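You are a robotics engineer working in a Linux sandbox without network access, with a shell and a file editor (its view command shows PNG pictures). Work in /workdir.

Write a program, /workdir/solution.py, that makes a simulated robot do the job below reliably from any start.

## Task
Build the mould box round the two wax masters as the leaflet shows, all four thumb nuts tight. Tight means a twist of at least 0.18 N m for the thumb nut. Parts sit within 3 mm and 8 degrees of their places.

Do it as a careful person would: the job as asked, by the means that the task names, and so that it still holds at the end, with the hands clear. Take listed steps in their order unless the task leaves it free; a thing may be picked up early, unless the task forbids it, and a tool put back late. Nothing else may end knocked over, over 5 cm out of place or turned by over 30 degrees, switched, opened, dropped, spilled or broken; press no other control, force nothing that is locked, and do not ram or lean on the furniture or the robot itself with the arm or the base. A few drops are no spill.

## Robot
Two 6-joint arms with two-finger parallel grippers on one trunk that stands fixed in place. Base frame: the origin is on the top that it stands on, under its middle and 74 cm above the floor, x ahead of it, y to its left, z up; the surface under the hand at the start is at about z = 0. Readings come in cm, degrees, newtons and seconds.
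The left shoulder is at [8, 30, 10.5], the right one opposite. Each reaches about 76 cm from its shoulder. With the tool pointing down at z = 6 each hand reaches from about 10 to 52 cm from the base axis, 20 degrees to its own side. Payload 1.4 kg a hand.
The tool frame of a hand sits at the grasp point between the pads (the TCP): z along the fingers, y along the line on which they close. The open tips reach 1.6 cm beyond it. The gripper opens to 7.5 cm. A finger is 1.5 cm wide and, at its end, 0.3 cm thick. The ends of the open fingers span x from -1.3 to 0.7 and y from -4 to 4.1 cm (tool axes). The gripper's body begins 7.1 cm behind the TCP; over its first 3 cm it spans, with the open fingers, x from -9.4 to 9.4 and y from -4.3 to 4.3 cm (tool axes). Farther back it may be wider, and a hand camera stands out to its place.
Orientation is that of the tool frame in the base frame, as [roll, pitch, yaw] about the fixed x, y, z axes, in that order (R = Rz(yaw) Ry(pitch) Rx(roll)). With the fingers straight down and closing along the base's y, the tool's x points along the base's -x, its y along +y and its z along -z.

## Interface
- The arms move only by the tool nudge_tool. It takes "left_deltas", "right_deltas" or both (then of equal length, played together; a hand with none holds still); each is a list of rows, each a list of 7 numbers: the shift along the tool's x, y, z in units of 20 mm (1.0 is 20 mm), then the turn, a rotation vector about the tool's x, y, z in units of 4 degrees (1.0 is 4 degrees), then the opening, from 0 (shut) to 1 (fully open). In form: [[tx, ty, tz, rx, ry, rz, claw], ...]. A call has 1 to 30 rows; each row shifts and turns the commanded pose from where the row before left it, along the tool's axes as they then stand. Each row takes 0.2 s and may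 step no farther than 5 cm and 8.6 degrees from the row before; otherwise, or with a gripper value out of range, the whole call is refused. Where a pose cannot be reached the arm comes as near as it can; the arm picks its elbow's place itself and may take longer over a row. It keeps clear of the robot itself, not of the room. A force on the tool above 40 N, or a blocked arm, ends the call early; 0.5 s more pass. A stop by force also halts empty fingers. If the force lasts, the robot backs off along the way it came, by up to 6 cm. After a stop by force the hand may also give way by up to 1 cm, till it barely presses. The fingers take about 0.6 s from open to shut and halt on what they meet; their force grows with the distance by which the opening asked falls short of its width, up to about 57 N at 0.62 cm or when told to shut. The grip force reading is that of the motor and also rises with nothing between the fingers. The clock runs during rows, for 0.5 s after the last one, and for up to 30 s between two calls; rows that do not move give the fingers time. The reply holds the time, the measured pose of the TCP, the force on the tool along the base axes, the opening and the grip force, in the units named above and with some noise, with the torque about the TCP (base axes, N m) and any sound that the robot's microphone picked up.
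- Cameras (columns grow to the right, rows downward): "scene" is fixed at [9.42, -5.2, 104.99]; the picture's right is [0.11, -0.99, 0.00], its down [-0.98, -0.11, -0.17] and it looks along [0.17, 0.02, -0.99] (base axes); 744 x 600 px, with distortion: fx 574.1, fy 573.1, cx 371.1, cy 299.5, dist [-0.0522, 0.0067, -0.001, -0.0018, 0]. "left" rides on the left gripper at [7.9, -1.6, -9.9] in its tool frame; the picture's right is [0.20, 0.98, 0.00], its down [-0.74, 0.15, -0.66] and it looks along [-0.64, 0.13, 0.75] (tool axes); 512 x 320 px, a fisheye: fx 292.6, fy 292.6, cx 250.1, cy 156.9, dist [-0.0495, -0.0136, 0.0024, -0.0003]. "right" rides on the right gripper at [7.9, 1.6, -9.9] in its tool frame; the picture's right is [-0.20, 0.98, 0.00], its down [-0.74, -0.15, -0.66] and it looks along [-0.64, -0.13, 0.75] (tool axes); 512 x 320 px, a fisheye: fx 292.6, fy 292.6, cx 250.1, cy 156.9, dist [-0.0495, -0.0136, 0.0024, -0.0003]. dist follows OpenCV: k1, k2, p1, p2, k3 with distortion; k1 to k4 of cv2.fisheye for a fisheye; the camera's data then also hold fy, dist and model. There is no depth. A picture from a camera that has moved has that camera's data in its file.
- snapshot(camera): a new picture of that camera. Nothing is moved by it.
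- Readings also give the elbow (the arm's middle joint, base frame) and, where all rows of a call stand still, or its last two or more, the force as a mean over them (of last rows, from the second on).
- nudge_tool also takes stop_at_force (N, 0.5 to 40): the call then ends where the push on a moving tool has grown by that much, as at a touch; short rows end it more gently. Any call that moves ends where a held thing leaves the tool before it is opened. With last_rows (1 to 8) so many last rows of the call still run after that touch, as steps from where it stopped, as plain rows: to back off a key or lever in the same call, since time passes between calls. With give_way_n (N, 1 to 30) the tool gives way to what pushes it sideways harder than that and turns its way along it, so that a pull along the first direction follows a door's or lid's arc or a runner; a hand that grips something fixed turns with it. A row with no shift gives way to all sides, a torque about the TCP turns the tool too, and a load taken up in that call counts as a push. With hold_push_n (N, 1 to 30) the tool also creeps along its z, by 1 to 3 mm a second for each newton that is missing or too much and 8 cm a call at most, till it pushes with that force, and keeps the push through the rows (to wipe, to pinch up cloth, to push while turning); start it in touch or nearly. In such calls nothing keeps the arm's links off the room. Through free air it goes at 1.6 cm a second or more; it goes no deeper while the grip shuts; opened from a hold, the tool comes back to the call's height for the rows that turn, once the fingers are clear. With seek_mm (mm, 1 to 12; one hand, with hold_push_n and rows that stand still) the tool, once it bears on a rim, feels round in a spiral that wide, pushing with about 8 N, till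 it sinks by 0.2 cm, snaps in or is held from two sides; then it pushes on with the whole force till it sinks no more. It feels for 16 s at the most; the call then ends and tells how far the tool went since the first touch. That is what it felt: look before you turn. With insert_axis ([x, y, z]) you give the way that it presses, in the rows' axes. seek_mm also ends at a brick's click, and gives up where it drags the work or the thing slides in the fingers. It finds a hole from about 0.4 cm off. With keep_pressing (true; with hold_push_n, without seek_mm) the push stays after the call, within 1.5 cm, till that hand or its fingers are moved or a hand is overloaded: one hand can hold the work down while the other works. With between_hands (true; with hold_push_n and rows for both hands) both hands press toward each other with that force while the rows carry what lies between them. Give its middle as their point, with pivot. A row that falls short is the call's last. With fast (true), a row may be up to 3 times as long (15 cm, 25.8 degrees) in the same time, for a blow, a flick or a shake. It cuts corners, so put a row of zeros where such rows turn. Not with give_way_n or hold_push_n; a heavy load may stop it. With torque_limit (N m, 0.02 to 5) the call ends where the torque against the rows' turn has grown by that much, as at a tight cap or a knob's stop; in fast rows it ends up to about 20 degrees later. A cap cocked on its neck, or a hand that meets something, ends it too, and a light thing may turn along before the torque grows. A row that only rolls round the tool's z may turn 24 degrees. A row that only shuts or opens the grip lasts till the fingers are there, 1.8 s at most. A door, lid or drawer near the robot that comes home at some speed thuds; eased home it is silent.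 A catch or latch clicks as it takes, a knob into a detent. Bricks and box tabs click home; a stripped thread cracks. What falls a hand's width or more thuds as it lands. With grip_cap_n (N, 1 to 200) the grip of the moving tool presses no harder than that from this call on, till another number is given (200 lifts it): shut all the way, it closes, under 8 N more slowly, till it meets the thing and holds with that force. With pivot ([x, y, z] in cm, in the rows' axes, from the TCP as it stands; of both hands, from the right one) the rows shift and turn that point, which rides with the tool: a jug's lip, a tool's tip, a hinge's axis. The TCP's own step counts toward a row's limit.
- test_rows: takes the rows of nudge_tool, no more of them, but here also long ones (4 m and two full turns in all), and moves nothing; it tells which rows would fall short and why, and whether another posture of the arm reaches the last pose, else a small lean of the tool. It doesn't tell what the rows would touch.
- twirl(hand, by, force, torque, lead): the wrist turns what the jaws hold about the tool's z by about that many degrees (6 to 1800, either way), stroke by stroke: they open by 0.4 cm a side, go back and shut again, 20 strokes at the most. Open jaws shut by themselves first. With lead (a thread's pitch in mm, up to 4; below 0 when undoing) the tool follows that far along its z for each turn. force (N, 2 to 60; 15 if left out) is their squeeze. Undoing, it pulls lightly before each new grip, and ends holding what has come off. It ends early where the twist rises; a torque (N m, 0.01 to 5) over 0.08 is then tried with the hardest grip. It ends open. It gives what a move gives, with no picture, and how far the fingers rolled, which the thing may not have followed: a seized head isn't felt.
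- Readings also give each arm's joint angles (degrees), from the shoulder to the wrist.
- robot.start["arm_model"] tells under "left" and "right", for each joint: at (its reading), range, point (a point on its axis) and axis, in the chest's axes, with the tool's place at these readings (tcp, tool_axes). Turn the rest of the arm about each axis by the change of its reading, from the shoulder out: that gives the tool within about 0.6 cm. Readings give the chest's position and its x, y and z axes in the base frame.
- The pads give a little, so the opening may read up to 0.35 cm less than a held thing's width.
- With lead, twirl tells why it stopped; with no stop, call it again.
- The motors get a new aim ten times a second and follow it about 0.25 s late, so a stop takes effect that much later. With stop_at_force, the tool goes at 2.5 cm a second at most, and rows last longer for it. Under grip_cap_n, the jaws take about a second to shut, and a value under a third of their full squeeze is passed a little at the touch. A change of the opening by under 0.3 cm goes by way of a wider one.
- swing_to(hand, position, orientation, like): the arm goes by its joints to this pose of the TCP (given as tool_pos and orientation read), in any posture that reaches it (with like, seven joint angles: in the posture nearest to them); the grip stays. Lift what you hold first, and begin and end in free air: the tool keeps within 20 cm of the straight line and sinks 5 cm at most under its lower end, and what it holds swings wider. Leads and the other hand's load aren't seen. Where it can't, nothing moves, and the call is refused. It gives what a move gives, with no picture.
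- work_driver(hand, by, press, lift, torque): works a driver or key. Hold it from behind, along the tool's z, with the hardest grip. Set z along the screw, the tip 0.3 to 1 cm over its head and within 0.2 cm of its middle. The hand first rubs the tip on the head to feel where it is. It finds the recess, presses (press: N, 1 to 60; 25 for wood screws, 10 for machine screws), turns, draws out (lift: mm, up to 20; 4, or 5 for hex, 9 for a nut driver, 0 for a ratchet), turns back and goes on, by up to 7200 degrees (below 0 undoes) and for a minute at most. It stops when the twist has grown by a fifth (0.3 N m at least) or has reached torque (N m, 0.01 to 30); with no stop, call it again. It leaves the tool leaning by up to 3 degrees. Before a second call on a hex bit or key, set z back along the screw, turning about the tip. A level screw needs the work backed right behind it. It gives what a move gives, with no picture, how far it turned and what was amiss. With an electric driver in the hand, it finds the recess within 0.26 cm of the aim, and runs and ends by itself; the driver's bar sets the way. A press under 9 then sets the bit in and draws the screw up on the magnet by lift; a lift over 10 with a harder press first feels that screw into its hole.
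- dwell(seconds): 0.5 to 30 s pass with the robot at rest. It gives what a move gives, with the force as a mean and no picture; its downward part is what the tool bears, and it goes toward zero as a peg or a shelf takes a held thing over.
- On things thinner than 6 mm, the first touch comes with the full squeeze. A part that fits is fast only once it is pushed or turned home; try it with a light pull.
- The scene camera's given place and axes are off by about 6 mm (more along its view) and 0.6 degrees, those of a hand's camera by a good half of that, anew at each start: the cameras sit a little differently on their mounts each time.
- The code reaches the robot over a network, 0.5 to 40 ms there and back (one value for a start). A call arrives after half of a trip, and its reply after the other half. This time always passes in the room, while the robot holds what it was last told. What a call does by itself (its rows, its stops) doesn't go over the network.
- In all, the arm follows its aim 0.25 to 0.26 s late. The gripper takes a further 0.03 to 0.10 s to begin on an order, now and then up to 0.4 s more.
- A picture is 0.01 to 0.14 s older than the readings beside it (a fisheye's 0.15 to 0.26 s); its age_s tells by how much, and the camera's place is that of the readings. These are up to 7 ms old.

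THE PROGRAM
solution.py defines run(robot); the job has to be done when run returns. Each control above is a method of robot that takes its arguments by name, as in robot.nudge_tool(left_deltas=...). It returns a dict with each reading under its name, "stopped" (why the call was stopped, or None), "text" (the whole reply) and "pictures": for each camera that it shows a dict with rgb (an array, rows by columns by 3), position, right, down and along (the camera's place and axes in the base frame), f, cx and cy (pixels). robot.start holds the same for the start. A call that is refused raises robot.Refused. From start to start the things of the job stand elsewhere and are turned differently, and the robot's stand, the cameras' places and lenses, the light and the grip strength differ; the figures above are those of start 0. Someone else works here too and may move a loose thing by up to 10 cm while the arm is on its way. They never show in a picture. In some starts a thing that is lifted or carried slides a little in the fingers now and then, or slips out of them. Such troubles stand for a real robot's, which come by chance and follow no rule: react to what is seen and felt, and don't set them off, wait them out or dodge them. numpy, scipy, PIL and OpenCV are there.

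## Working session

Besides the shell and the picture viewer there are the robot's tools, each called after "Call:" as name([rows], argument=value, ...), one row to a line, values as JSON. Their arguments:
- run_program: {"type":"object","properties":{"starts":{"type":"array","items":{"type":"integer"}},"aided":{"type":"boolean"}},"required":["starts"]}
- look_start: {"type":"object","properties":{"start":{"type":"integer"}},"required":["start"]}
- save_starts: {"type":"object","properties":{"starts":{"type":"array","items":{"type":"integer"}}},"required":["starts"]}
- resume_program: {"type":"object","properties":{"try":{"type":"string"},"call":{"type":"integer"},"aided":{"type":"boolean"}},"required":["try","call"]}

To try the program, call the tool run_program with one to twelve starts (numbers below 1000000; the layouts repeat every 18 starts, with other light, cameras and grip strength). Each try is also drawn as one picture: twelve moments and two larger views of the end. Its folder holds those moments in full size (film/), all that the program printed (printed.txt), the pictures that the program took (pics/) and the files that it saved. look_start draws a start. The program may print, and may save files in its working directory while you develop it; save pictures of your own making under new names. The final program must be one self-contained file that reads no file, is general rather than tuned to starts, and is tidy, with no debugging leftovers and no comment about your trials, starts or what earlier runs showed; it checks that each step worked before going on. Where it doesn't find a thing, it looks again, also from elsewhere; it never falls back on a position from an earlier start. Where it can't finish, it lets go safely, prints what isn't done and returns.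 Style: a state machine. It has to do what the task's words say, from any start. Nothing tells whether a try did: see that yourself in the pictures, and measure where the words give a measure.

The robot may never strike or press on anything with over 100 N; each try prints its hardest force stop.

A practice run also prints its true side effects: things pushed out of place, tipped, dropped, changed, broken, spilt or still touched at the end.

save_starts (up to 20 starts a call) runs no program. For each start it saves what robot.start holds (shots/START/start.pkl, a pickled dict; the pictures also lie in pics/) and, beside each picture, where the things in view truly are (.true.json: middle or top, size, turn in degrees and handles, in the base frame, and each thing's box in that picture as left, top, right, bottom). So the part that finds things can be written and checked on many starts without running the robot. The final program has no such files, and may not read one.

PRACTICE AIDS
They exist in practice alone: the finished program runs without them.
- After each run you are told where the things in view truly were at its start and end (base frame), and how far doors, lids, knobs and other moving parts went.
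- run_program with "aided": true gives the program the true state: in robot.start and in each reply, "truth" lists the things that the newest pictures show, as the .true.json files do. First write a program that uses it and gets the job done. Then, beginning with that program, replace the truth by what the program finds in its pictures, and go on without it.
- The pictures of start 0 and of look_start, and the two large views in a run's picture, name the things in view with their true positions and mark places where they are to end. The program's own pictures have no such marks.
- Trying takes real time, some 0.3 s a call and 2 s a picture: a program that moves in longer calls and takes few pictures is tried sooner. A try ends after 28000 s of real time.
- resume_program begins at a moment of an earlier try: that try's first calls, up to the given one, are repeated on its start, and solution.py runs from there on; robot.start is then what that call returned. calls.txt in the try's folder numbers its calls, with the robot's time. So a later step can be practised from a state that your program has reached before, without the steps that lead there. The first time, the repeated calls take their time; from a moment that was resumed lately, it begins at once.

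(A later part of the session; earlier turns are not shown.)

```bash
cd /workdir/dev; cat src/p1*; cat src/p2*
```

```text
from collections import Counter
from dataclasses import dataclass, field
from functools import cache, cached_property
from itertools import chain, product

import cv2
import numpy as np
from scipy.optimize import linear_sum_assignment
from scipy.spatial.transform import Rotation

rad, deg, norm = np.radians, np.degrees, np.linalg.norm
X, Y, Z = np.eye(3)


# ======================================================================================
# Poses (4 x 4 matrices, cm)
# ======================================================================================

def rx(a):
    c, s = np.cos(a), np.sin(a)
    return np.array([[1, 0, 0], [0, c, -s], [0, s, c]])


def ry(a):
    c, s = np.cos(a), np.sin(a)
    return np.array([[c, 0, s], [0, 1, 0], [-s, 0, c]])


def rz(a):
    c, s = np.cos(a), np.sin(a)
    return np.array([[c, -s, 0], [s, c, 0], [0, 0, 1]])


def pose(R=None, p=(0, 0, 0)):
    T = np.eye(4)
    if R is not None:
        T[:3, :3] = R
    T[:3, 3] = p
    return T


def upright(x, y, z=0.0, yaw=0.0):
    return pose(rz(yaw), (x, y, z))


def inv(T):
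    return pose(T[:3, :3].T, -T[:3, :3].T @ T[:3, 3])


def apply(T, points):
    return np.asarray(points, float) @ T[:3, :3].T + T[:3, 3]


def moved(T, shift):
    return pose(T[:3, :3], T[:3, 3] + shift)


def turn_of(R):
    return cv2.Rodrigues(np.ascontiguousarray(R))[0].ravel()


def turn_by(v):
    return cv2.Rodrigues(np.array(v, float))[0]


def step_by(x):
    """The pose of a shift x[:3] and a rotation vector x[3:]."""
    return pose(turn_by(x[3:]), x[:3])


def step_between(A, B):
    """The step, in A's axes, that leads from A to B."""
    D = inv(A) @ B
    return np.r_[D[:3, 3], turn_of(D[:3, :3])]


def blend(A, B, share):
    return A @ step_by(share * step_between(A, B))


def near(A, B, shift, turn):
    """Whether two poses lie within so many centimetres and degrees."""
    step = step_between(A, B)
    return norm(step[:3]) < shift and deg(norm(step[3:])) < turn


def carry_over(T):
    """Turns a small step of a frame into the same step of the frame that it sees at T."""
    R, p = T[:3, :3], T[:3, 3]
    A = np.zeros((6, 6))
    A[:3, :3] = A[3:, 3:] = R.T
    A[:3, 3:] = R.T @ np.cross(np.eye(3), p).T
    return A


def spread(shift, turn):
    """The covariance of a pose from standard deviations in cm and degrees."""
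    return np.diag(np.r_[np.broadcast_to(shift, 3), rad(np.broadcast_to(turn, 3))] ** 2)


def heading(T):
    return np.arctan2(T[1, 0], T[0, 0])


def lean(T):
    """Degrees by which the z axis is off the vertical."""
    return deg(np.arccos(np.clip(T[2, 2], -1, 1)))


def tool_pose(p, yaw=0.0, tilt=0.0, roll=0.0):
    """Fingers down, the camera looking along yaw, the fingers leaning that way by tilt (degrees)."""
    return pose(rz(rad(yaw)) @ ry(rad(-tilt)) @ np.diag([-1.0, 1, -1]) @ rx(rad(roll)), p)


# ======================================================================================
# Arm kinematics. Joints: azimuth, shoulder, elbow, wrist pitch, wrist side, wrist roll.
# ======================================================================================

SIDES = {"left": 1, "right": -1}
UPPER_ARM, FOREARM, FOREARM_RISE = 26.4, np.hypot(24.5, 6.0), np.arctan2(6.0, 24.5)
FLANGE_TO_TOOL = pose([[0, 0, 1], [0, 1, 0], [-1, 0, 0]], (16.63, 0, -4.4))
JOINT_LOW = rad([-148, -88, -88, -88, -88, -118])
JOINT_HIGH = rad([148, 118, 85, 88, 88, 118])
JOINT_AXES = (2, 1, 1, 1, 2, 0)


def arm_base(side):
    return np.array([6.0, 30.0 * SIDES[side], 10.5])


def links(side, q):
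    """The frames of the six joints, then the tool's."""
    frames = [pose(rz(q[0]), arm_base(side))]
    for link in (pose(ry(q[1]), (2, 0, 0)), pose(ry(q[2]), (0, 0, UPPER_ARM)), pose(ry(q[3]), (24.5, 0, 6)),
                 pose(rz(q[4]), (7.4, 0, 0)), pose(rx(q[5])), FLANGE_TO_TOOL):
        frames.append(frames[-1] @ link)
    return frames


def rod_distance(points, axis, start, end, radius):
    """The least distance of points from a cylinder round an axis through the origin."""
    along = points @ axis
    side, face = norm(points - np.outer(along, axis), axis=1) - radius, np.maximum(start - along, along - end)
    return (np.hypot(np.maximum(side, 0), np.maximum(face, 0)) + np.minimum(np.maximum(side, face), 0)).min()


def body_room(side, q, T):
    """Centimetres left between a hand and the pedestal, shoulder and upper arm of its own arm."""
    if norm(T[:2, 3] - arm_base(side)[:2]) > 24:
        return 10.0
    points = apply(inv(pose(rz(q[0]), arm_base(side))) @ T, hand_points(side, 3.8))
    return min(rod_distance(points, Z, -10.5, -2, 4.7), rod_distance(points - 2 * X, Y, -5, 5, 4.6),
               rod_distance(points - 2 * X, ry(q[1])[:, 2], 0, UPPER_ARM, 2.15))


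def joints_for(side, T):
    """The joint angles for a tool pose, and about how many degrees are left to the nearest limit."""
    flange = T @ inv(FLANGE_TO_TOOL)
    wrist = flange[:3, 3] - arm_base(side)
    azimuth = np.arctan2(wrist[1], wrist[0])
    R = rz(-azimuth) @ flange[:3, :3]
    swing, pitch = np.arcsin(np.clip(R[1, 0], -1, 1)), np.arctan2(-R[2, 0], R[0, 0])
    rest = (ry(pitch) @ rz(swing)).T @ R
    out = np.hypot(wrist[0], wrist[1]) - 2 - 7.4 * np.cos(pitch)
    up = wrist[2] + 7.4 * np.sin(pitch)
    span = np.hypot(out, up)
    bend = np.arccos(np.clip((UPPER_ARM ** 2 + span ** 2 - FOREARM ** 2) / (2 * UPPER_ARM * span), -1, 1))
    shoulder = np.arctan2(out, up) - bend
    fore = FOREARM_RISE - np.arctan2(up - UPPER_ARM * np.cos(shoulder), out - UPPER_ARM * np.sin(shoulder))
    q = np.array([azimuth, shoulder, fore - shoulder, pitch - fore, swing, np.arctan2(rest[2, 1], rest[1, 1])])
    stretch = UPPER_ARM + FOREARM - 0.2 - span
    return q, min(deg(np.minimum(q - JOINT_LOW, JOINT_HIGH - q).min()), 5 * stretch, 4 * body_room(side, q, T))


def jacobian(frames):
    """Steps of the tool, in its own axes, per radian of each joint."""
    tool = frames[-1]
    axes = np.array([F[:3, k] for F, k in zip(frames, JOINT_AXES)])
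    arms = tool[:3, 3] - np.array([F[:3, 3] for F in frames[:6]])
    return np.vstack([(np.cross(axes, arms) @ tool[:3, :3]).T, (axes @ tool[:3, :3]).T])


# ======================================================================================
# Pictures, and the fitting of edge models to them
# ======================================================================================

# How lightness, greenness and warmth change across an edge, from the inside out.
OPPONENTS = np.array([(1 / 3, -1, 1), (1 / 3, 2, 0), (1 / 3, -1, -1)], np.float32)
ANY, LIGHTER, DARKER, GREENER = (0, 0, 0), (1, 0, 0), (-1, 0, 0), (0, 1, 0)
WARMER, COOLER = (0, 0, 0.5), (0, 0, -0.5)


def sample(image, uv):
    flat = uv.reshape(len(uv), -1, 2).astype(np.float32)
    values = cv2.remap(image, flat[..., 0], flat[..., 1], cv2.INTER_LINEAR, borderMode=cv2.BORDER_REPLICATE)
    return values.reshape(uv.shape[:-1] + image.shape[2:])


class View:
    """A fisheye picture with the camera's pose T, and boxes that hide what lies behind them."""

    def __init__(self, picture, T, hiders=()):
        self.T, self.hiders = T, list(hiders)
        self.focal = np.array([picture["f"], picture.get("fy", picture["f"])])
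        self.centre = np.array([picture["cx"], picture["cy"]])
        self.bend = np.array(picture["dist"][:4])
        self.rgb = picture["rgb"]
        self.smooth = cv2.GaussianBlur(self.rgb.astype(np.float32), (0, 0), 0.5) + 10
        self.colour = np.log(self.smooth) @ OPPONENTS
        self.open = np.zeros(self.rgb.shape[:2], np.uint8)
        self.open[3:-3, 3:-3] = 1

    @cached_property
    def tints(self):
        return tints(self)

    def widening(self, angle):
        return np.polyval(np.r_[self.bend[::-1], 1], angle * angle)

    def project(self, points, T=np.eye(4)):
        """The pixels of points that are given in the frame T."""
        c = apply(inv(self.T) @ T, points)
        off = np.hypot(c[..., 0], c[..., 1]) + 1e-9
        angle = np.minimum(np.arctan2(off, c[..., 2]), 1.5)
        return c[..., :2] * (angle * self.widening(angle) / off)[..., None] * self.focal + self.centre

    def rays(self, uv):
        m = (np.asarray(uv, float) - self.centre) / self.focal
        off = norm(m, axis=-1) + 1e-9
        angle = off
        for _ in range(10):
            angle = off / self.widening(angle)
        return np.concatenate([m * (np.sin(angle) / off)[..., None], np.cos(angle)[..., None]], -1) @ self.T[:3, :3].T

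    def on_level(self, uv, z):
        """Where the pixels' rays meet the height z."""
        rays = self.rays(uv)
        return self.T[:3, 3] + rays * ((z - self.T[2, 3]) / np.minimum(rays[..., 2:], -1e-3))

    def shows(self, uv):
        u, v = np.moveaxis(np.rint(uv).astype(int), -1, 0)
        return self.open[np.clip(v, 0, self.open.shape[0] - 1), np.clip(u, 0, self.open.shape[1] - 1)] > 0

    def cover(self, corners, T, margin=3):
        """Leaves out the pixels of a convex body."""
        hull = cv2.convexHull(np.rint(self.project(corners, T)).astype(np.int32))
        cv2.fillConvexPoly(self.open, hull, 0)
        cv2.polylines(self.open, [hull], True, 0, 2 * margin + 1)


def edges_at(points, along, outward, change):
    """Rows of: a point of an edge, the edge's direction, its outer side, and the change of colour."""
    return np.hstack([np.broadcast_to(np.asarray(a, float), np.shape(points)) for a in (points, along, outward, change)])


def line(a, b, outward, change, pitch=0.25):
    a, b = np.array(a, float), np.array(b, float)
    count = max(1, round(norm(b - a) / pitch))
    return edges_at(a + np.outer((np.arange(count) + 0.5) / count, b - a), (b - a) / norm(b - a), outward, change)


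def ring(centre, radius, change, count=24):
    angle = (np.arange(count) + 0.5) / count * 2 * np.pi
    out = np.c_[np.cos(angle), np.sin(angle), 0 * angle]
    return edges_at(centre + radius * out, np.cross(Z, out), out, change)


def flanks(x, y, radius, low, high, eye, change, pitch=0.15):
    """The two outlines of an upright cylinder."""
    towards = np.arctan2(eye[1] - y, eye[0] - x)
    half = np.arccos(min(1.0, radius / np.hypot(eye[0] - x, eye[1] - y)))
    outs = [rz(towards + side * half)[:, 0] for side in (-1, 1)]
    return np.vstack([line((x, y, low) + radius * o, (x, y, high) + radius * o, o, change, pitch) for o in outs])


def turned(edges, T):
    return np.hstack([apply(T, edges[:, :3]), edges[:, 3:6] @ T[:3, :3].T, edges[:, 6:9] @ T[:3, :3].T, edges[:, 9:]])


def facing(edges, eye):
    return np.sum((eye - edges[:, :3]) * edges[:, 6:9], axis=1) > 0


@dataclass
class Box:
    T: np.ndarray
    half: np.ndarray
    round: bool = False

    @cached_property
    def bounds(self):
        extent = np.abs(self.T[:3, :3]) @ self.half
        return self.T[:3, 3] - extent, self.T[:3, 3] + extent

    def distance(self, points):
        points = np.abs((points - self.T[:3, 3]) @ self.T[:3, :3])
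        if self.round:
            points = np.stack([norm(points[..., :2], axis=-1), 0 * points[..., 1], points[..., 2]], -1)
        beyond = points - self.half
        return norm(np.maximum(beyond, 0), axis=-1) + np.minimum(beyond.max(axis=-1), 0)

    def hides(self, points, eye):
        points, eye = apply(inv(self.T), points), apply(inv(self.T), eye)
        way = np.where(np.abs(eye - points) < 1e-9, 1e-9, eye - points)
        a, b = (0.03 - self.half - points) / way, (self.half - 0.03 - points) / way
        enter, leave = np.minimum(a, b).max(axis=-1), np.maximum(a, b).min(axis=-1)
        return (leave > np.maximum(enter, 0)) & (enter < 1)

    def at(self, T):
        return Box(T @ self.T, self.half, self.round)

    def points(self, pitch=1.0):
        axes = [np.linspace(-h, h, int(2 * h / pitch) + 2) for h in self.half]
        points = np.stack(np.meshgrid(*axes), -1).reshape(-1, 3)
        if self.round:
            points[:, :2] *= np.minimum(1, self.half[0] / (norm(points[:, :2], axis=1, keepdims=True) + 1e-9))
        return apply(self.T, points)


def block(length, width, low, high, x=0.0, y=0.0):
    return Box(upright(x, y, (low + high) / 2), np.array([length, width, high - low]) / 2)


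def drum(diameter, low, high, x=0.0, y=0.0):
    return Box(upright(x, y, (low + high) / 2), np.array([diameter, diameter, high - low]) / 2, True)


def unhidden(points, eye, boxes):
    free = np.ones(len(points), bool)
    for box in boxes:
        free &= ~box.hides(points, eye)
    return free


class Outline:
    """The edges of a model at pose T that the view should show, in pixels."""

    def __init__(self, view, model, T, hiders=()):
        edges = model(apply(inv(T), view.T[:3, 3]))
        self.total = len(edges)
        free = view.shows(view.project(edges[:, :3], T)) & unhidden(apply(T, edges[:, :3]), view.T[:3, 3], hiders)
        edges = edges[free]
        self.view, self.points, self.change = view, edges[:, :3], edges[:, 9:]
        self.uv = view.project(self.points, T)
        along = view.project(self.points + 0.02 * edges[:, 3:6], T) - self.uv
        self.along = along / (norm(along, axis=1, keepdims=True) + 1e-9)
        across = self.along[:, ::-1] * [-1, 1]
        outward = view.project(self.points + 0.02 * edges[:, 6:9], T) - self.uv
        self.across = across * np.where(np.sum(outward * across, axis=1, keepdims=True) < 0, -1, 1)

    def contrast(self, difference):
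        """How strongly colour differences, (edges, places, 3), speak for these edges."""
        return np.where(self.change.any(axis=1)[:, None], np.einsum("epc,ec->ep", difference, self.change),
                        0.7 * norm(difference, axis=2))

    def best_shift(self, reach):
        """The shift in pixels that lays the outline best on the picture, and its mean contrast (0 to 1)."""
        steps = np.arange(-reach, reach + 0.1, 1.5)
        shifts = np.stack(np.meshgrid(steps, steps), -1).reshape(-1, 2)
        places, side = self.uv[:, None] + shifts, 1.5 * self.across[:, None]
        contrast = self.contrast(sample(self.view.colour, places + side) - sample(self.view.colour, places - side))
        score = (np.clip(contrast / 0.15, -0.3, 1) * self.view.shows(places)).mean(axis=0)
        return shifts[score.argmax()], score.max()

    def find(self, reach):
        """For each edge point the matching pixel across it, and how far it can be trusted."""
        steps = np.arange(-reach - 1.5, reach + 1.6, 0.5)
        places = self.uv[:, None] + steps[:, None] * self.across[:, None]
        profile = sum(sample(self.view.smooth, places + k * self.along[:, None]) for k in (-1.2, 0, 1.2))
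        contrast = self.contrast((profile[:, 3:] - profile[:, :-3]) / profile.mean(axis=1, keepdims=True) @ OPPONENTS)
        steps = (steps[3:] + steps[:-3])[1:-1] / 2
        before, here, after = contrast[:, :-2], contrast[:, 1:-1], contrast[:, 2:]
        merit = (here >= after) * (here > before) * np.sqrt(np.clip(here, 0, 0.3)) * np.exp(-(steps / reach) ** 2)
        pick = np.arange(len(merit)), merit.argmax(axis=1)
        a, b, c = before[pick], here[pick], after[pick]
        offset = steps[pick[1]] + 0.5 * np.clip(0.5 * (a - c) / np.minimum(a - 2 * b + c, -1e-9), -0.5, 0.5)
        found = self.uv + offset[:, None] * self.across
        return found, (merit[pick] > 0) * self.view.shows(found) * np.clip((b - 0.025) / 0.06, 0, 1)

    def slopes(self, T):
        """Pixels that each edge moves across itself per step of the model."""
        here = self.view.project(self.points, T)
        g = np.stack([np.sum((self.view.project(self.points + 0.01 * e, T) - here) * self.across, axis=1)
                      for e in (X, Y, Z)], 1) / 0.01
        return np.hstack([g, np.cross(self.points, g)])


@dataclass
class Fit:
    T: np.ndarray
    information: np.ndarray = field(default_factory=lambda: np.zeros((6, 6)))
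    pull: np.ndarray = field(default_factory=lambda: np.zeros(6))
    agreement: float = 0.0
    share: float = 0.0              # of the model's edges that are in view


def fit_edges(view, model, guess, doubt, search=0, reaches=(4, 2.5, 2), hiders=(), start=None):
    """The pose of an edge model that suits both the picture and a guess with the covariance doubt.

    Blur makes a thing look a little thicker or thinner all round; that is fitted too, and left out."""
    prior = np.linalg.inv(doubt)
    T = guess if start is None else start
    fit, swell = Fit(T), 0.0
    for reach in ([None] if search else []) + list(reaches):
        outline = Outline(view, model, T, hiders)
        if len(outline.uv) < 8:
            return Fit(T)
        if reach is None:
            found, trust, slack = outline.uv + outline.best_shift(search)[0], np.ones(len(outline.uv)), 50.0
        else:
            (found, trust), slack = outline.find(reach), reach / 3
        for _ in range(4):
            miss = np.sum((found - view.project(outline.points, T)) * outline.across, axis=1)
            weight = trust / (1 + ((miss - swell) / slack) ** 2)
            J, share = outline.slopes(T), weight / (weight.sum() + 10)
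            weighted = weight[:, None] * (J - share @ J)
            information, pull = weighted.T @ J, weighted.T @ miss
            step = np.linalg.solve(information + prior, pull + prior @ step_between(T, guess))
            T, swell = T @ step_by(step), np.clip(share @ (miss - J @ step), -0.7, 0.7)
        agreement = np.mean(trust * np.exp(-(miss - swell) ** 2 / 2))
        fit = Fit(T, information, pull - information @ step, float(agreement), len(miss) / outline.total)
    return fit
```

```bash
cd /workdir/dev; cat src/p3*; cat src/p4*
```

```text
# ======================================================================================
# What the things look like. Each model gives the edges seen from an eye in its own frame.
# ======================================================================================

PLATE_TOP, STUD_TOP, PIN_TOP = 1.6, 8.13, 2.25
STUDS = [(x, y) for x in (4.0, -4.0) for y in (6.0, -6.0)]
PINS = [(0.0, 2.6), (0.0, -2.6)]
PLATE_BOXES = [block(14, 18, 0, PLATE_TOP)] + [block(0.8, 0.8, PLATE_TOP, 5.2, x, y) for x, y in STUDS]
PLATE_BOXES += [drum(0.55, 5.2, STUD_TOP, x, y) for x, y in STUDS]
FRAME_BARS = [block(14.4, 2, 0, 0.8, 0, y) for y in (4.2, -4.2)] + [block(2.4, 10.4, 0, 0.8, x, 0) for x in (6, -6)]


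def finger_edges(gap):
    def model(eye):
        edges = []
        for side in (-1, 1):
            def at(x, thick, z):
                return x, side * (gap / 2 + thick), z
            edges += [line(at(0.475, 0.35, 1.18), at(0.475, 0.68, -0.72), side * Y, LIGHTER, 0.15),
                      line(at(0.48, 0.93, -1.48), at(0.49, 1.835, -3.69), side * Y, LIGHTER, 0.17),
                      line(at(0.475, 0.06, 1.616), at(0.475, 0.22, 1.616), Z, LIGHTER, 0.03),
                      line(at(0.2, -0.026, 1.576), at(-0.6, -0.026, 1.461), -side * Y, LIGHTER, 0.15),
                      line(at(-1.2, -0.007, 1.0), at(-3.6, 0.115, -1.74), -side * Y, LIGHTER, 0.25)]
        return np.vstack(edges)
    return model


def finger_hulls(gap):
    """The corners of the convex pieces of both fingers and of the rail above them."""
    sections = [(1.62, -0.8, 0.31), (-0.97, -2.9, 0.73), (-4.6, -7.5, 2.25), (-5.8, -9.0, 2.35)]
    hulls = [[(x, side * (gap / 2 + y), z) for z, back, thick in pair for x in (0.5, back) for y in (0, thick)]
             for side in (-1, 1) for pair in zip(sections, sections[1:])]
    return hulls + [[(x, y, z) for x in (0.6, -9) for y in (-5, 0, 5) for z in (-4.9, -8)]]


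def plate_edges(eye):
    edges = []
    for out, along, reach, half in ((X, Y, 7, 9), (-X, Y, 7, 9), (Y, X, 9, 7), (-Y, X, 9, 7)):
        a, b = reach * out - half * along, reach * out + half * along
        side_seen = eye @ out > reach + 0.1 * eye[2]
        if side_seen:
            edges += [line(a + PLATE_TOP * Z, b + PLATE_TOP * Z, out, DARKER, 0.4), line(a + 0.37 * Z, b + 0.37 * Z, out, (0.5, 0.7, 0), 0.8)]
        elif eye @ out < reach + 0.02 * eye[2]:
            edges.append(line(a + PLATE_TOP * Z, b + PLATE_TOP * Z, out, GREENER, 0.4))
    edges = np.vstack(edges)
    return edges[unhidden(edges[:, :3], eye, PLATE_BOXES[1:])]


def stud_edges(eye, studs=STUDS):
    """The threaded ends of the studs."""
    edges = []
    for x, y in studs:
        top = ring(np.array([x, y, STUD_TOP]), 0.25, ANY, 14)
        edges += [flanks(x, y, 0.25, 7.0, STUD_TOP - 0.1, eye, ANY), top[~facing(top, eye)]]
    return np.vstack(edges)


def shank_edges(eye, studs=STUDS):
    """Where the studs' square shanks meet the plate."""
    edges = np.vstack([turned(line((0.35, -0.3, 0), (0.35, 0.3, 0), X, LIGHTER, 0.15), upright(x, y, PLATE_TOP, k * np.pi / 2))
                       for x, y in studs for k in range(4)])
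    return edges[facing(edges, eye)]


def quartered(edges):
    return np.vstack([turned(edges, upright(0, 0, 0, k * np.pi / 2)) for k in range(4)])


def rim(radius, z, bulge=0.0, rise=0.0, turn=0.0):
    """Points round a body; five petals make them bulge and rise."""
    angle = np.linspace(0, 2 * np.pi, round(radius * 32), endpoint=False)
    petal = np.abs(np.cos(2.5 * (angle - turn))) - 0.64
    out = radius + bulge * petal
    return np.c_[out * np.cos(angle), out * np.sin(angle), z + rise * petal]


def outline_of(rims, eye, change):
    """The parts of a body's rims that make its outline."""
    axes = np.linalg.svd(eye[None])[2]
    seen = [(points - eye) @ axes.T for points in rims]
    flat = [(c[:, 1] + 1j * c[:, 2]) / c[:, 0] for c in seen]
    edges = []
    for points, own in zip(rims, flat):
        free = np.ones(len(own), bool)
        for other in flat:
            if other is not own:
                a, b = own - other.mean(), other - other.mean()
                free &= np.abs(a) > np.interp(np.angle(a), np.angle(b), np.abs(b), period=2 * np.pi)
        along = np.roll(points, -1, axis=0) - np.roll(points, 1, axis=0)
        along /= norm(along, axis=1, keepdims=True)
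        edges.append(edges_at(points, along, np.cross(along, Z), change)[free])
    return np.vstack(edges)


def hole(x, y, z, radius, change=DARKER, count=14):
    edges = ring(np.array([x, y, z]), radius, change, count)
    edges[:, 6:9] *= -1
    return edges


def nut_edges(eye):
    rims = outline_of([rim(1.262, 0.55), rim(1.262, 1.6)], eye, COOLER)
    return np.vstack([rims, flanks(0, 0, 1.262, 0.7, 1.5, eye, COOLER, 0.4), hole(0, 0, 1.6, 0.3)])


def rose_edges(eye):
    return outline_of([rim(1.4, 0), rim(1.89, 1.86, 0.23, 0.81), rim(1.48, 2.37, 0.35, 0.23, 0.5)], eye, (0, 0.5, -0.3))


def daisy_edges(eye):
    return np.vstack([outline_of([rim(1.38, 0), rim(1.907, 1.38)], eye, COOLER), ring(2.06 * Z, 0.57, (0.5, 0.8, -0.3))])


def post_edges(eye):
    grey = (-0.6, 0.8, 0)
    top = [line((1.1, y, 4.5), (1.1, y + 0.6, 4.5), X, grey, 0.15) for y in (-1.04, 0.44)]
    top += [line((0.71, -0.24, 4.5), (0.71, 0.24, 4.5), X, grey, 0.16), line((0.47, -0.4, 4.5), (0.47, 0.4, 4.5), -X, DARKER, 0.2)]
    edges = [quartered(np.vstack(top))]
    for k in range(4):
        T = upright(0, 0, 0, k * np.pi / 2)
        x, y, _ = apply(inv(T), eye)
        if x > 1.1 + 0.25 * abs(y) + 0.15 * abs(eye[2] - 2):
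            face = [line((1.1, s * 0.25, 0.3), (1.1, s * 0.25, 3.7), -s * Y, ANY, 0.5) for s in (-1, 1)]
            face += [line((1.1, s * 1.1, 0.3), (1.1, s * 1.1, 4.2), s * Y, ANY, 0.5) for s in (-1, 1) if s * y < 1.1]
            face += [line((1.1, s, 0), (1.1, s + 0.6, 0), -Z, ANY, 0.2) for s in (-1.0, 0.4)]
            edges.append(turned(np.vstack(face), T))
    return np.vstack(edges)


def wall_edges(length, foot):
    """Foot: whether the lower edge is free. The top of a wall looks pale along its far side."""
    def model(eye):
        x, face, change = length / 2, np.copysign(1, eye[1]), (0, 0.3, -0.7)
        edges = [line((-x, face * y, 4.4), (x, face * y, 4.4), face * np.sign(y) * Y, change, 0.3) for y in (0.19, -0.14)]
        edges += [line((-x, face * 0.19, 0), (x, face * 0.19, 0), -Z, ANY, 0.4)] if foot and abs(eye[1]) > 1 else []
        for end in (-1, 1):
            if end * eye[0] > x + 0.5:
                edges += [line((end * x, s * 0.19, 0.6), (end * x, s * 0.19, 4.3), s * Y, change, 0.3) for s in (-1, 1)]
                edges += [line((end * x, -0.1, 0), (end * x, 0.1, 0), -Z, change, 0.02)] if foot else []
            else:
                edges.append(line((end * x, -0.1, 4.4), (end * x, 0.1, 4.4), end * X, change, 0.02))
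                if abs(eye[1]) > 1:
                    edges.append(line((end * x, face * 0.19, 0.6), (end * x, face * 0.19, 4.3), end * X, change, 0.3))
        return np.vstack(edges)
    return model


def frame_edges(eye):
    edges = [hole(x, y, 0.8, 0.38) for x in (-6, 6) for y in (-4, 4)]
    for out, along, reach, half in ((X, Y, 7.2, 5.2), (Y, X, 5.2, 7.2), (X, Y, -4.8, 3.2), (Y, X, -3.2, 4.8)):
        for o in (out, -out):
            a, b = reach * o - half * along, reach * o + half * along
            side_seen = eye @ o > reach
            edges.append(line(a + (0 if side_seen else 0.8) * Z, b + (0 if side_seen else 0.8) * Z, o, WARMER, 0.4))
    edges = np.vstack(edges)
    return edges[unhidden(edges[:, :3], eye, FRAME_BARS)]


def silhouette(bodies, change):
    """The model of the outline of a thing in any pose, from the corners of its convex pieces."""
    def model(eye):
        axes = np.linalg.svd((eye - np.vstack(bodies).mean(axis=0))[None])[2]

        def flat(points):
            seen = (points - eye) @ axes.T
            return (seen[:, 1:] / seen[:, :1] * norm(eye)).astype(np.float32)

        loops, edges = [body[np.resize(hull, len(hull) + 1)] for body in bodies for hull in [cv2.convexHull(flat(body), returnPoints=False).ravel()]], []
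        for loop in loops:
            way = np.r_[0, np.cumsum(norm(np.diff(flat(loop), axis=0), axis=1))]
            here, ahead = (np.array([np.interp(np.arange(by, way[-1] - 0.1 + by, 0.22), way, axis) for axis in loop.T]).T for by in (0.03, 0.06))
            free = [all(cv2.pointPolygonTest(other, point, False) < 0 for other in others)
                    for others in [[flat(other) for other in loops if other is not loop]] for point in flat(here).tolist()]
            edges.append(edges_at(here, (ahead - here) / norm(ahead - here, axis=1, keepdims=True), here - loop.mean(axis=0), change)[free])
        return np.vstack(edges)
    return model


def lathed(*profile):
    return np.vstack([rim(radius, z) for radius, z in profile])


NUT_BODIES = [lathed((1.262, 0.55), (1.262, 1.6)), lathed((0.55, 0), (0.55, 0.55))]
DAISY_BODIES = [lathed((1.38, 0), (1.38, 0.45)), lathed((1.1, 0.7), (1.907, 1.38), (1.4, 1.85), (0.5, 2.2))]
ROSE_BODIES = [lathed((1.4, 0), (1.4, 0.45)), lathed((1.1, 0.7), (1.89, 1.86), (1.48, 2.37), (0.5, 2.6))]


def fallen_nut_edges(eye):
    edges = [silhouette(NUT_BODIES, COOLER)(eye)]
    if abs(eye[2] - 0.8) > 0.3 * norm(eye):
        edges += [hole(0, 0, 1.6, 0.3)] if eye[2] > 0 else [hole(0, 0, 0, 0.3), ring(0 * Z, 0.55, ANY, 16)]
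    return np.vstack(edges)


def fallen_post_edges(eye):
    edges = []
    for T in (upright(0, 0, 0, k * np.pi / 2) for k in range(4)):
        if (eye - apply(T, (1.1, 0, 2.25))) @ T[:3, 0] > 0.3 * norm(eye):
            face = [line((1.1, s * y, 0.2), (1.1, s * y, 4.3), way * s * Y, ANY, 0.4) for s in (-1, 1) for y, way in ((1.1, 1), (0.25, -1))]
            face += [line((1.1, s * 0.35, z), (1.1, s * 1.0, z), way * Z, ANY, 0.16) for s in (-1, 1) for z, way in ((0, -1), (4.5, 1))]
            edges.append(turned(np.vstack(face), T))
    return np.vstack(edges) if edges else np.zeros((0, 12))


# ======================================================================================
# The arms: calibration against the plate, and motion in true poses
# ======================================================================================

MASSES = [(1, (0, 0, 13), 1.2), (2, (12, 0, 6), 0.9), (3, (4, 0, 0), 0.45), (4, (3, 0, 0), 0.4), (6, (-1, 0, -8), 0.75)]
FRICTION = rad([0.10, 0.22, 0.14, 0.18, 0.17, 0.17])
FULL_GAP = 7.5


def gravity(frames):
    """The torques of the arm's weight on its joints, N m."""
    torque = np.zeros(6)
    for link, centre, mass in MASSES:
        centre = apply(frames[link], centre)
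        for j in range(min(link + 1, 6)):
            axis, arm = frames[j][:3, JOINT_AXES[j]], centre - frames[j][:3, 3]
            torque[j] += 0.0981 * mass * (axis[1] * arm[0] - axis[0] * arm[1])
    return torque


class Calibration:
    """A Kalman filter for the plate's place and for how far each hand lies from its readings.

    An arm has six groups of six errors: its foot, its joints' zeros, their sag, their backlash,
    its tool, and a rest that holds only near the pose where it was seen."""

    REST = spread(0.04, 0.15)

    def __init__(self):
        means, variances = [], []
        for sign in SIDES.values():
            means += [np.r_[0, 0, 0, rad([0.3 * sign, -0.4, 0])], np.zeros(12),
                      rad([-0.1, -0.02, -0.02, -0.04, -0.04, -0.01]), np.zeros(12)]
            variances += [np.diag(spread(0.35, 0.4)), rad([1.0, 1.0, 1.0, 2.0, 2.2, 2.6]) ** 2,
                          rad([0.01, 0.1, 0.25, 0.6, 0.7, 0.3]) ** 2, np.full(6, rad(0.03) ** 2),
                          np.diag(spread(0.2, 0.3)), np.diag(self.REST)]
        self.x = np.concatenate(means + [np.zeros(3)])
        self.P = np.diag(np.concatenate(variances + [np.zeros(3)]))

    @staticmethod
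    def part(side):
        first = 36 * list(SIDES).index(side)
        return slice(first, first + 36)

    @property
    def plate(self):
        return upright(self.x[-3], self.x[-2], 0, self.x[-1])

    def guess_plate(self, T, shift, turn):
        self.x[-3:] = T[0, 3], T[1, 3], heading(T)
        self.P[-3:], self.P[:, -3:] = 0, 0
        self.doubt_plate(shift, turn)

    def doubt_plate(self, shift, turn):
        self.P[-3:, -3:] += np.diag([shift, shift, rad(turn)]) ** 2

    def forget(self, side, way):
        """Lets the rest fade after the hand has gone a way (cm)."""
        rest, keep = slice(self.part(side).stop - 6, self.part(side).stop), np.exp(-way / 15)
        self.x[rest] *= keep
        self.P[rest] *= keep
        self.P[:, rest] *= keep
        self.P[rest, rest] += (1 - keep ** 2) * self.REST

    def tool(self, side, q, play):
        foot, zero, sag, lash, tool, rest = self.x[self.part(side)].reshape(6, 6)
        base = pose(None, arm_base(side))
        frames = links(side, q + zero + sag * gravity(links(side, q)) + lash * play)
        return base @ step_by(foot) @ inv(base) @ frames[-1] @ step_by(tool + rest)

    def tool_slopes(self, side, q, play):
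        frames = links(side, q)
        J, H = jacobian(frames), np.zeros((6, len(self.x)))
        H[:, self.part(side)] = np.hstack([carry_over(moved(frames[-1], -arm_base(side))), J, J * gravity(frames),
                                           J * play, np.eye(6), np.eye(6)])
        return H

    def plate_seen(self, side, q, play):
        """The plate in the tool's frame, and its steps per error."""
        T = inv(self.tool(side, q, play)) @ self.plate
        H = -carry_over(T) @ self.tool_slopes(side, q, play)
        H[:2, -3:-1], H[5, -1] = self.plate[:2, :2].T, 1
        return T, H

    def plate_doubt(self, side, q, play):
        H = self.plate_seen(side, q, play)[1]
        return H @ self.P @ H.T

    def level_doubt(self, side, q, play, T):
        """By how many centimetres the hand may misjudge the height of the table at T."""
        A = carry_over(inv(self.plate) @ T)
        return np.sqrt(A[2] @ self.plate_doubt(side, q, play) @ A[2])

    def learn(self, side, q, play, fit):
        """Takes in a fit of the plate, made with the tool where this calibration had it."""
        before, seen = self.x.copy(), inv(self.tool(side, q, play)) @ fit.T
        information = fit.information / 3
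        for _ in range(3):
            T, H = self.plate_seen(side, q, play)
            pull = fit.pull / 3 + information @ (step_between(T, seen) + H @ (self.x - before))
            gain = self.P @ H.T @ np.linalg.inv(information @ H @ self.P @ H.T + np.eye(6))
            self.x = before + gain @ pull
        P = self.P - gain @ information @ H @ self.P
        self.P = (P + P.T) / 2


def eased(count):
    """Shares of a way for so many rows, slow at both ends."""
    return (1 - np.cos(np.pi * np.arange(1, count + 1) / count)) / 2


def straight(A, B, pace=2.0):
    """Poses from A to B along a line, at pace cm a row at most."""
    way = step_between(A, B)
    count = int(np.ceil(1.57 * max(norm(way[:3]) / pace, deg(norm(way[3:])) / 7, 0.1)))
    return [A @ step_by(share * way) for share in eased(count)]


def arm_boxes(side, q, margin=0.0):
    """Boxes round the upper arm, the forearm, the wrist and the gripper."""
    frames = links(side, q)
    sizes = ((1, (0, 0, 13), (4.5, 5, 17.5)), (2, (12, 0, 4), (16.5, 5, 6.5)), (3, (3, 0, 0), (7, 4.5, 5)), (6, (1.5, 0, -9.5), (12, 5, 11.5)))
    return [Box(frames[link] @ pose(None, centre), np.add(half, margin)) for link, centre, half in sizes]


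@dataclass
class Shot:
    side: str
    picture: dict
    q: np.ndarray
    play: np.ndarray
    gap: float
    hiders: list = ()


class Arm:
    def __init__(self, robot, side, calibration):
        self.robot, self.side, self.calibration = robot, side, calibration
        self.play, self.way, self.claw = np.zeros(6), np.zeros(6), 1.0
        self.q = joints_for(side, self.pose_in(robot.start))[0]
        self.take(robot.start)
        self.command = self.read
        self.mount = inv(self.read) @ self.camera_in(robot.start["pictures"][side])

    def pose_in(self, reply):
        angles = reply[self.side + "_orientation"]
        return pose(Rotation.from_euler("xyz", angles, degrees=True).as_matrix(), reply[self.side + "_tool_pos"])

    @staticmethod
    def camera_in(picture):
        axes = np.array([picture["right"], picture["down"], picture["along"]]).T
        return pose(Rotation.from_matrix(axes).as_matrix(), picture["position"])

    def take(self, reply, passed=()):
        """Takes over a reply's readings; passed are the joint angles that led there."""
        self.reply, self.read, self.gap = reply, self.pose_in(reply), reply[self.side + "_finger_gap"]
        q, before = joints_for(self.side, self.read)[0], self.q
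        self.calibration.forget(self.side, 30 * np.abs(q - before).max())
        for step in passed:
            before = np.where(np.abs(step - q) > rad(0.7), step, before)
        self.q, self.play = q, np.clip(self.play + (q - before) / rad(0.15), -1, 1)

    def adopt(self, reply):
        """Takes over the readings of a call that left the command wherever the hand got to."""
        self.take(reply)
        self.command, self.way = self.read, np.zeros(6)
        return reply

    @property
    def T(self):
        return self.calibration.tool(self.side, self.q, self.play)

    def joints(self, T, rounds=3):
        """The readings at which the tool is truly at T, and the degrees left to the nearest limit."""
        read = T
        for _ in range(rounds):
            q = joints_for(self.side, read)[0]
            read = links(self.side, q)[-1] @ inv(self.calibration.tool(self.side, q, self.play)) @ T
        return joints_for(self.side, read)

    def send(self, commands, passed=(), gap=None, **options):
        """Plays commanded poses, after the fingers have gone to a new gap if one is given.

        Returns why the call was stopped or fell short, or None."""
        if gap is not None:
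            self.claw, commands = float(np.clip(gap / FULL_GAP, 0, 1)), [self.command] + commands
        rows, stride = [], 3 if options.get("fast") else 1
        for command in commands:
            step = step_between(self.command, command)
            count = int(max(norm(step[:3]) / 4.5, deg(norm(step[3:])) / 8.2) / stride) + 1
            for left in range(count, 0, -1):
                step = step_between(self.command, command) / left
                rows.append([*(step[:3] / 2).tolist(), *(deg(step[3:]) / 4).tolist(), self.claw])
                self.command = self.command @ step_by(step)
        for first in range(0, len(rows), 30):
            reply = self.robot.nudge_tool(**{self.side + "_deltas": rows[first:first + 30]}, **options)
            stopped = reply["stopped"] or ("out of reach" if "out of reach" in reply["text"] else None)
            if stopped:
                self.adopt(reply)
                return stopped
        self.take(reply, passed)
        return None

    def follow(self, path, free=True, **options):
        """Goes through joint angles, leading each joint by its friction. Returns why it was stopped, or None.

        In free air, the place where it comes to rest tells where the command truly lies."""
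        commands, before = [], self.q
        for q in path:
            self.way, before = np.clip(self.way + (q - before) / rad(0.2), -1, 1), q
            commands.append(links(self.side, q + FRICTION * self.way)[-1])
        stopped = self.send(commands + commands[-1:] * 2, path, **options)
        if free and not stopped:
            implied = links(self.side, self.q + FRICTION * self.way)[-1]
            drift = step_between(self.command, implied)
            self.command = blend(self.command, implied, np.clip(max(norm(drift[:3]) / 0.6, deg(norm(drift[3:])) / 1.5), 0.3, 1))
        return stopped

    def trace(self, poses, **options):
        """Goes through true poses."""
        return self.follow([self.joints(T)[0] for T in poses], **options)

    def slide(self, T, pace=2.0, **options):
        """Moves the tool along a line to the true pose T."""
        return self.trace(straight(self.T, T, pace), **options)

    def lead(self, start, poses, **options):
        """Moves the command as the true poses go on from start, wherever the tool is held back."""
        origin = self.command @ inv(links(self.side, self.joints(start)[0])[-1])
        return self.send([origin @ links(self.side, self.joints(T)[0])[-1] for T in list(poses) + [poses[-1]]], **options)

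    def mend(self, T, point, gains):
        """The step of the command that takes away so much of the tool's miss of T, at a point of it."""
        turn = 0.8 * step_between(self.T, T)[3:]
        shift = self.T[:3, :3].T @ ((apply(T, point) - apply(self.T, point)) * gains)
        return step_by(np.r_[shift - np.cross(turn, point), turn])

    def settle(self, T, point=(0, 0, 0), within=0.05, tries=6):
        """Works against the joints' friction till a point of the tool lies as it does at T, above all sideways."""
        for left in range(tries, -1, -1):
            shift, turn = apply(T, point) - apply(self.T, point), step_between(self.T, T)[3:]
            if norm(shift * [1, 1, 0.35]) < within and deg(norm(turn)) < 9 * within:
                return True
            if left and self.send([self.command @ self.mend(T, point, [1.0, 1.0, 0.7])] * 2):
                break
        return False

    def steer(self, start, poses, point, gains=(0.8, 0.8, 0.3)):
        """Goes through near poses one by one, and mends the miss of each on the way to the next."""
        for before, T in zip([start] + poses, poses):
            self.send([self.command @ self.mend(before, point, gains) @ inv(before) @ T] * 2)

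    def set_gap(self, gap, **options):
        return self.send([self.command], gap=gap, **options)

    @property
    def twist(self):
        """The torque about the vertical, N m."""
        return self.reply[self.side + "_ft_torque"][2]

    @property
    def push(self):
        """The upward force on the tool, N."""
        return self.reply[self.side + "_ft_force"][2]

    def picture(self):
        return self.robot.snapshot(camera=self.side)["pictures"][self.side]

    def shoot(self):
        return Shot(self.side, self.picture(), self.q, self.play, self.gap)

    def view(self, shot):
        """A shot as the calibration now has it, without the fingers."""
        T = self.calibration.tool(self.side, shot.q, shot.play)
        view = View(shot.picture, T @ self.mount, shot.hiders)
        for hull in finger_hulls(shot.gap):
            view.cover(hull, T)
        return view

    def find_mount(self):
        """Finds where the camera sits from the outline of the open fingers."""
        seen = inv(self.mount)
        A = carry_over(seen)
        fit = fit_edges(View(self.picture(), np.eye(4)), finger_edges(self.gap), seen, A @ spread(0.35, 0.3) @ A.T,
                        search=30, reaches=(10, 7, 5, 3, 2, 2))
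        if fit.agreement > 0.85:
            self.mount = inv(fit.T)
        return fit.agreement > 0.85
```

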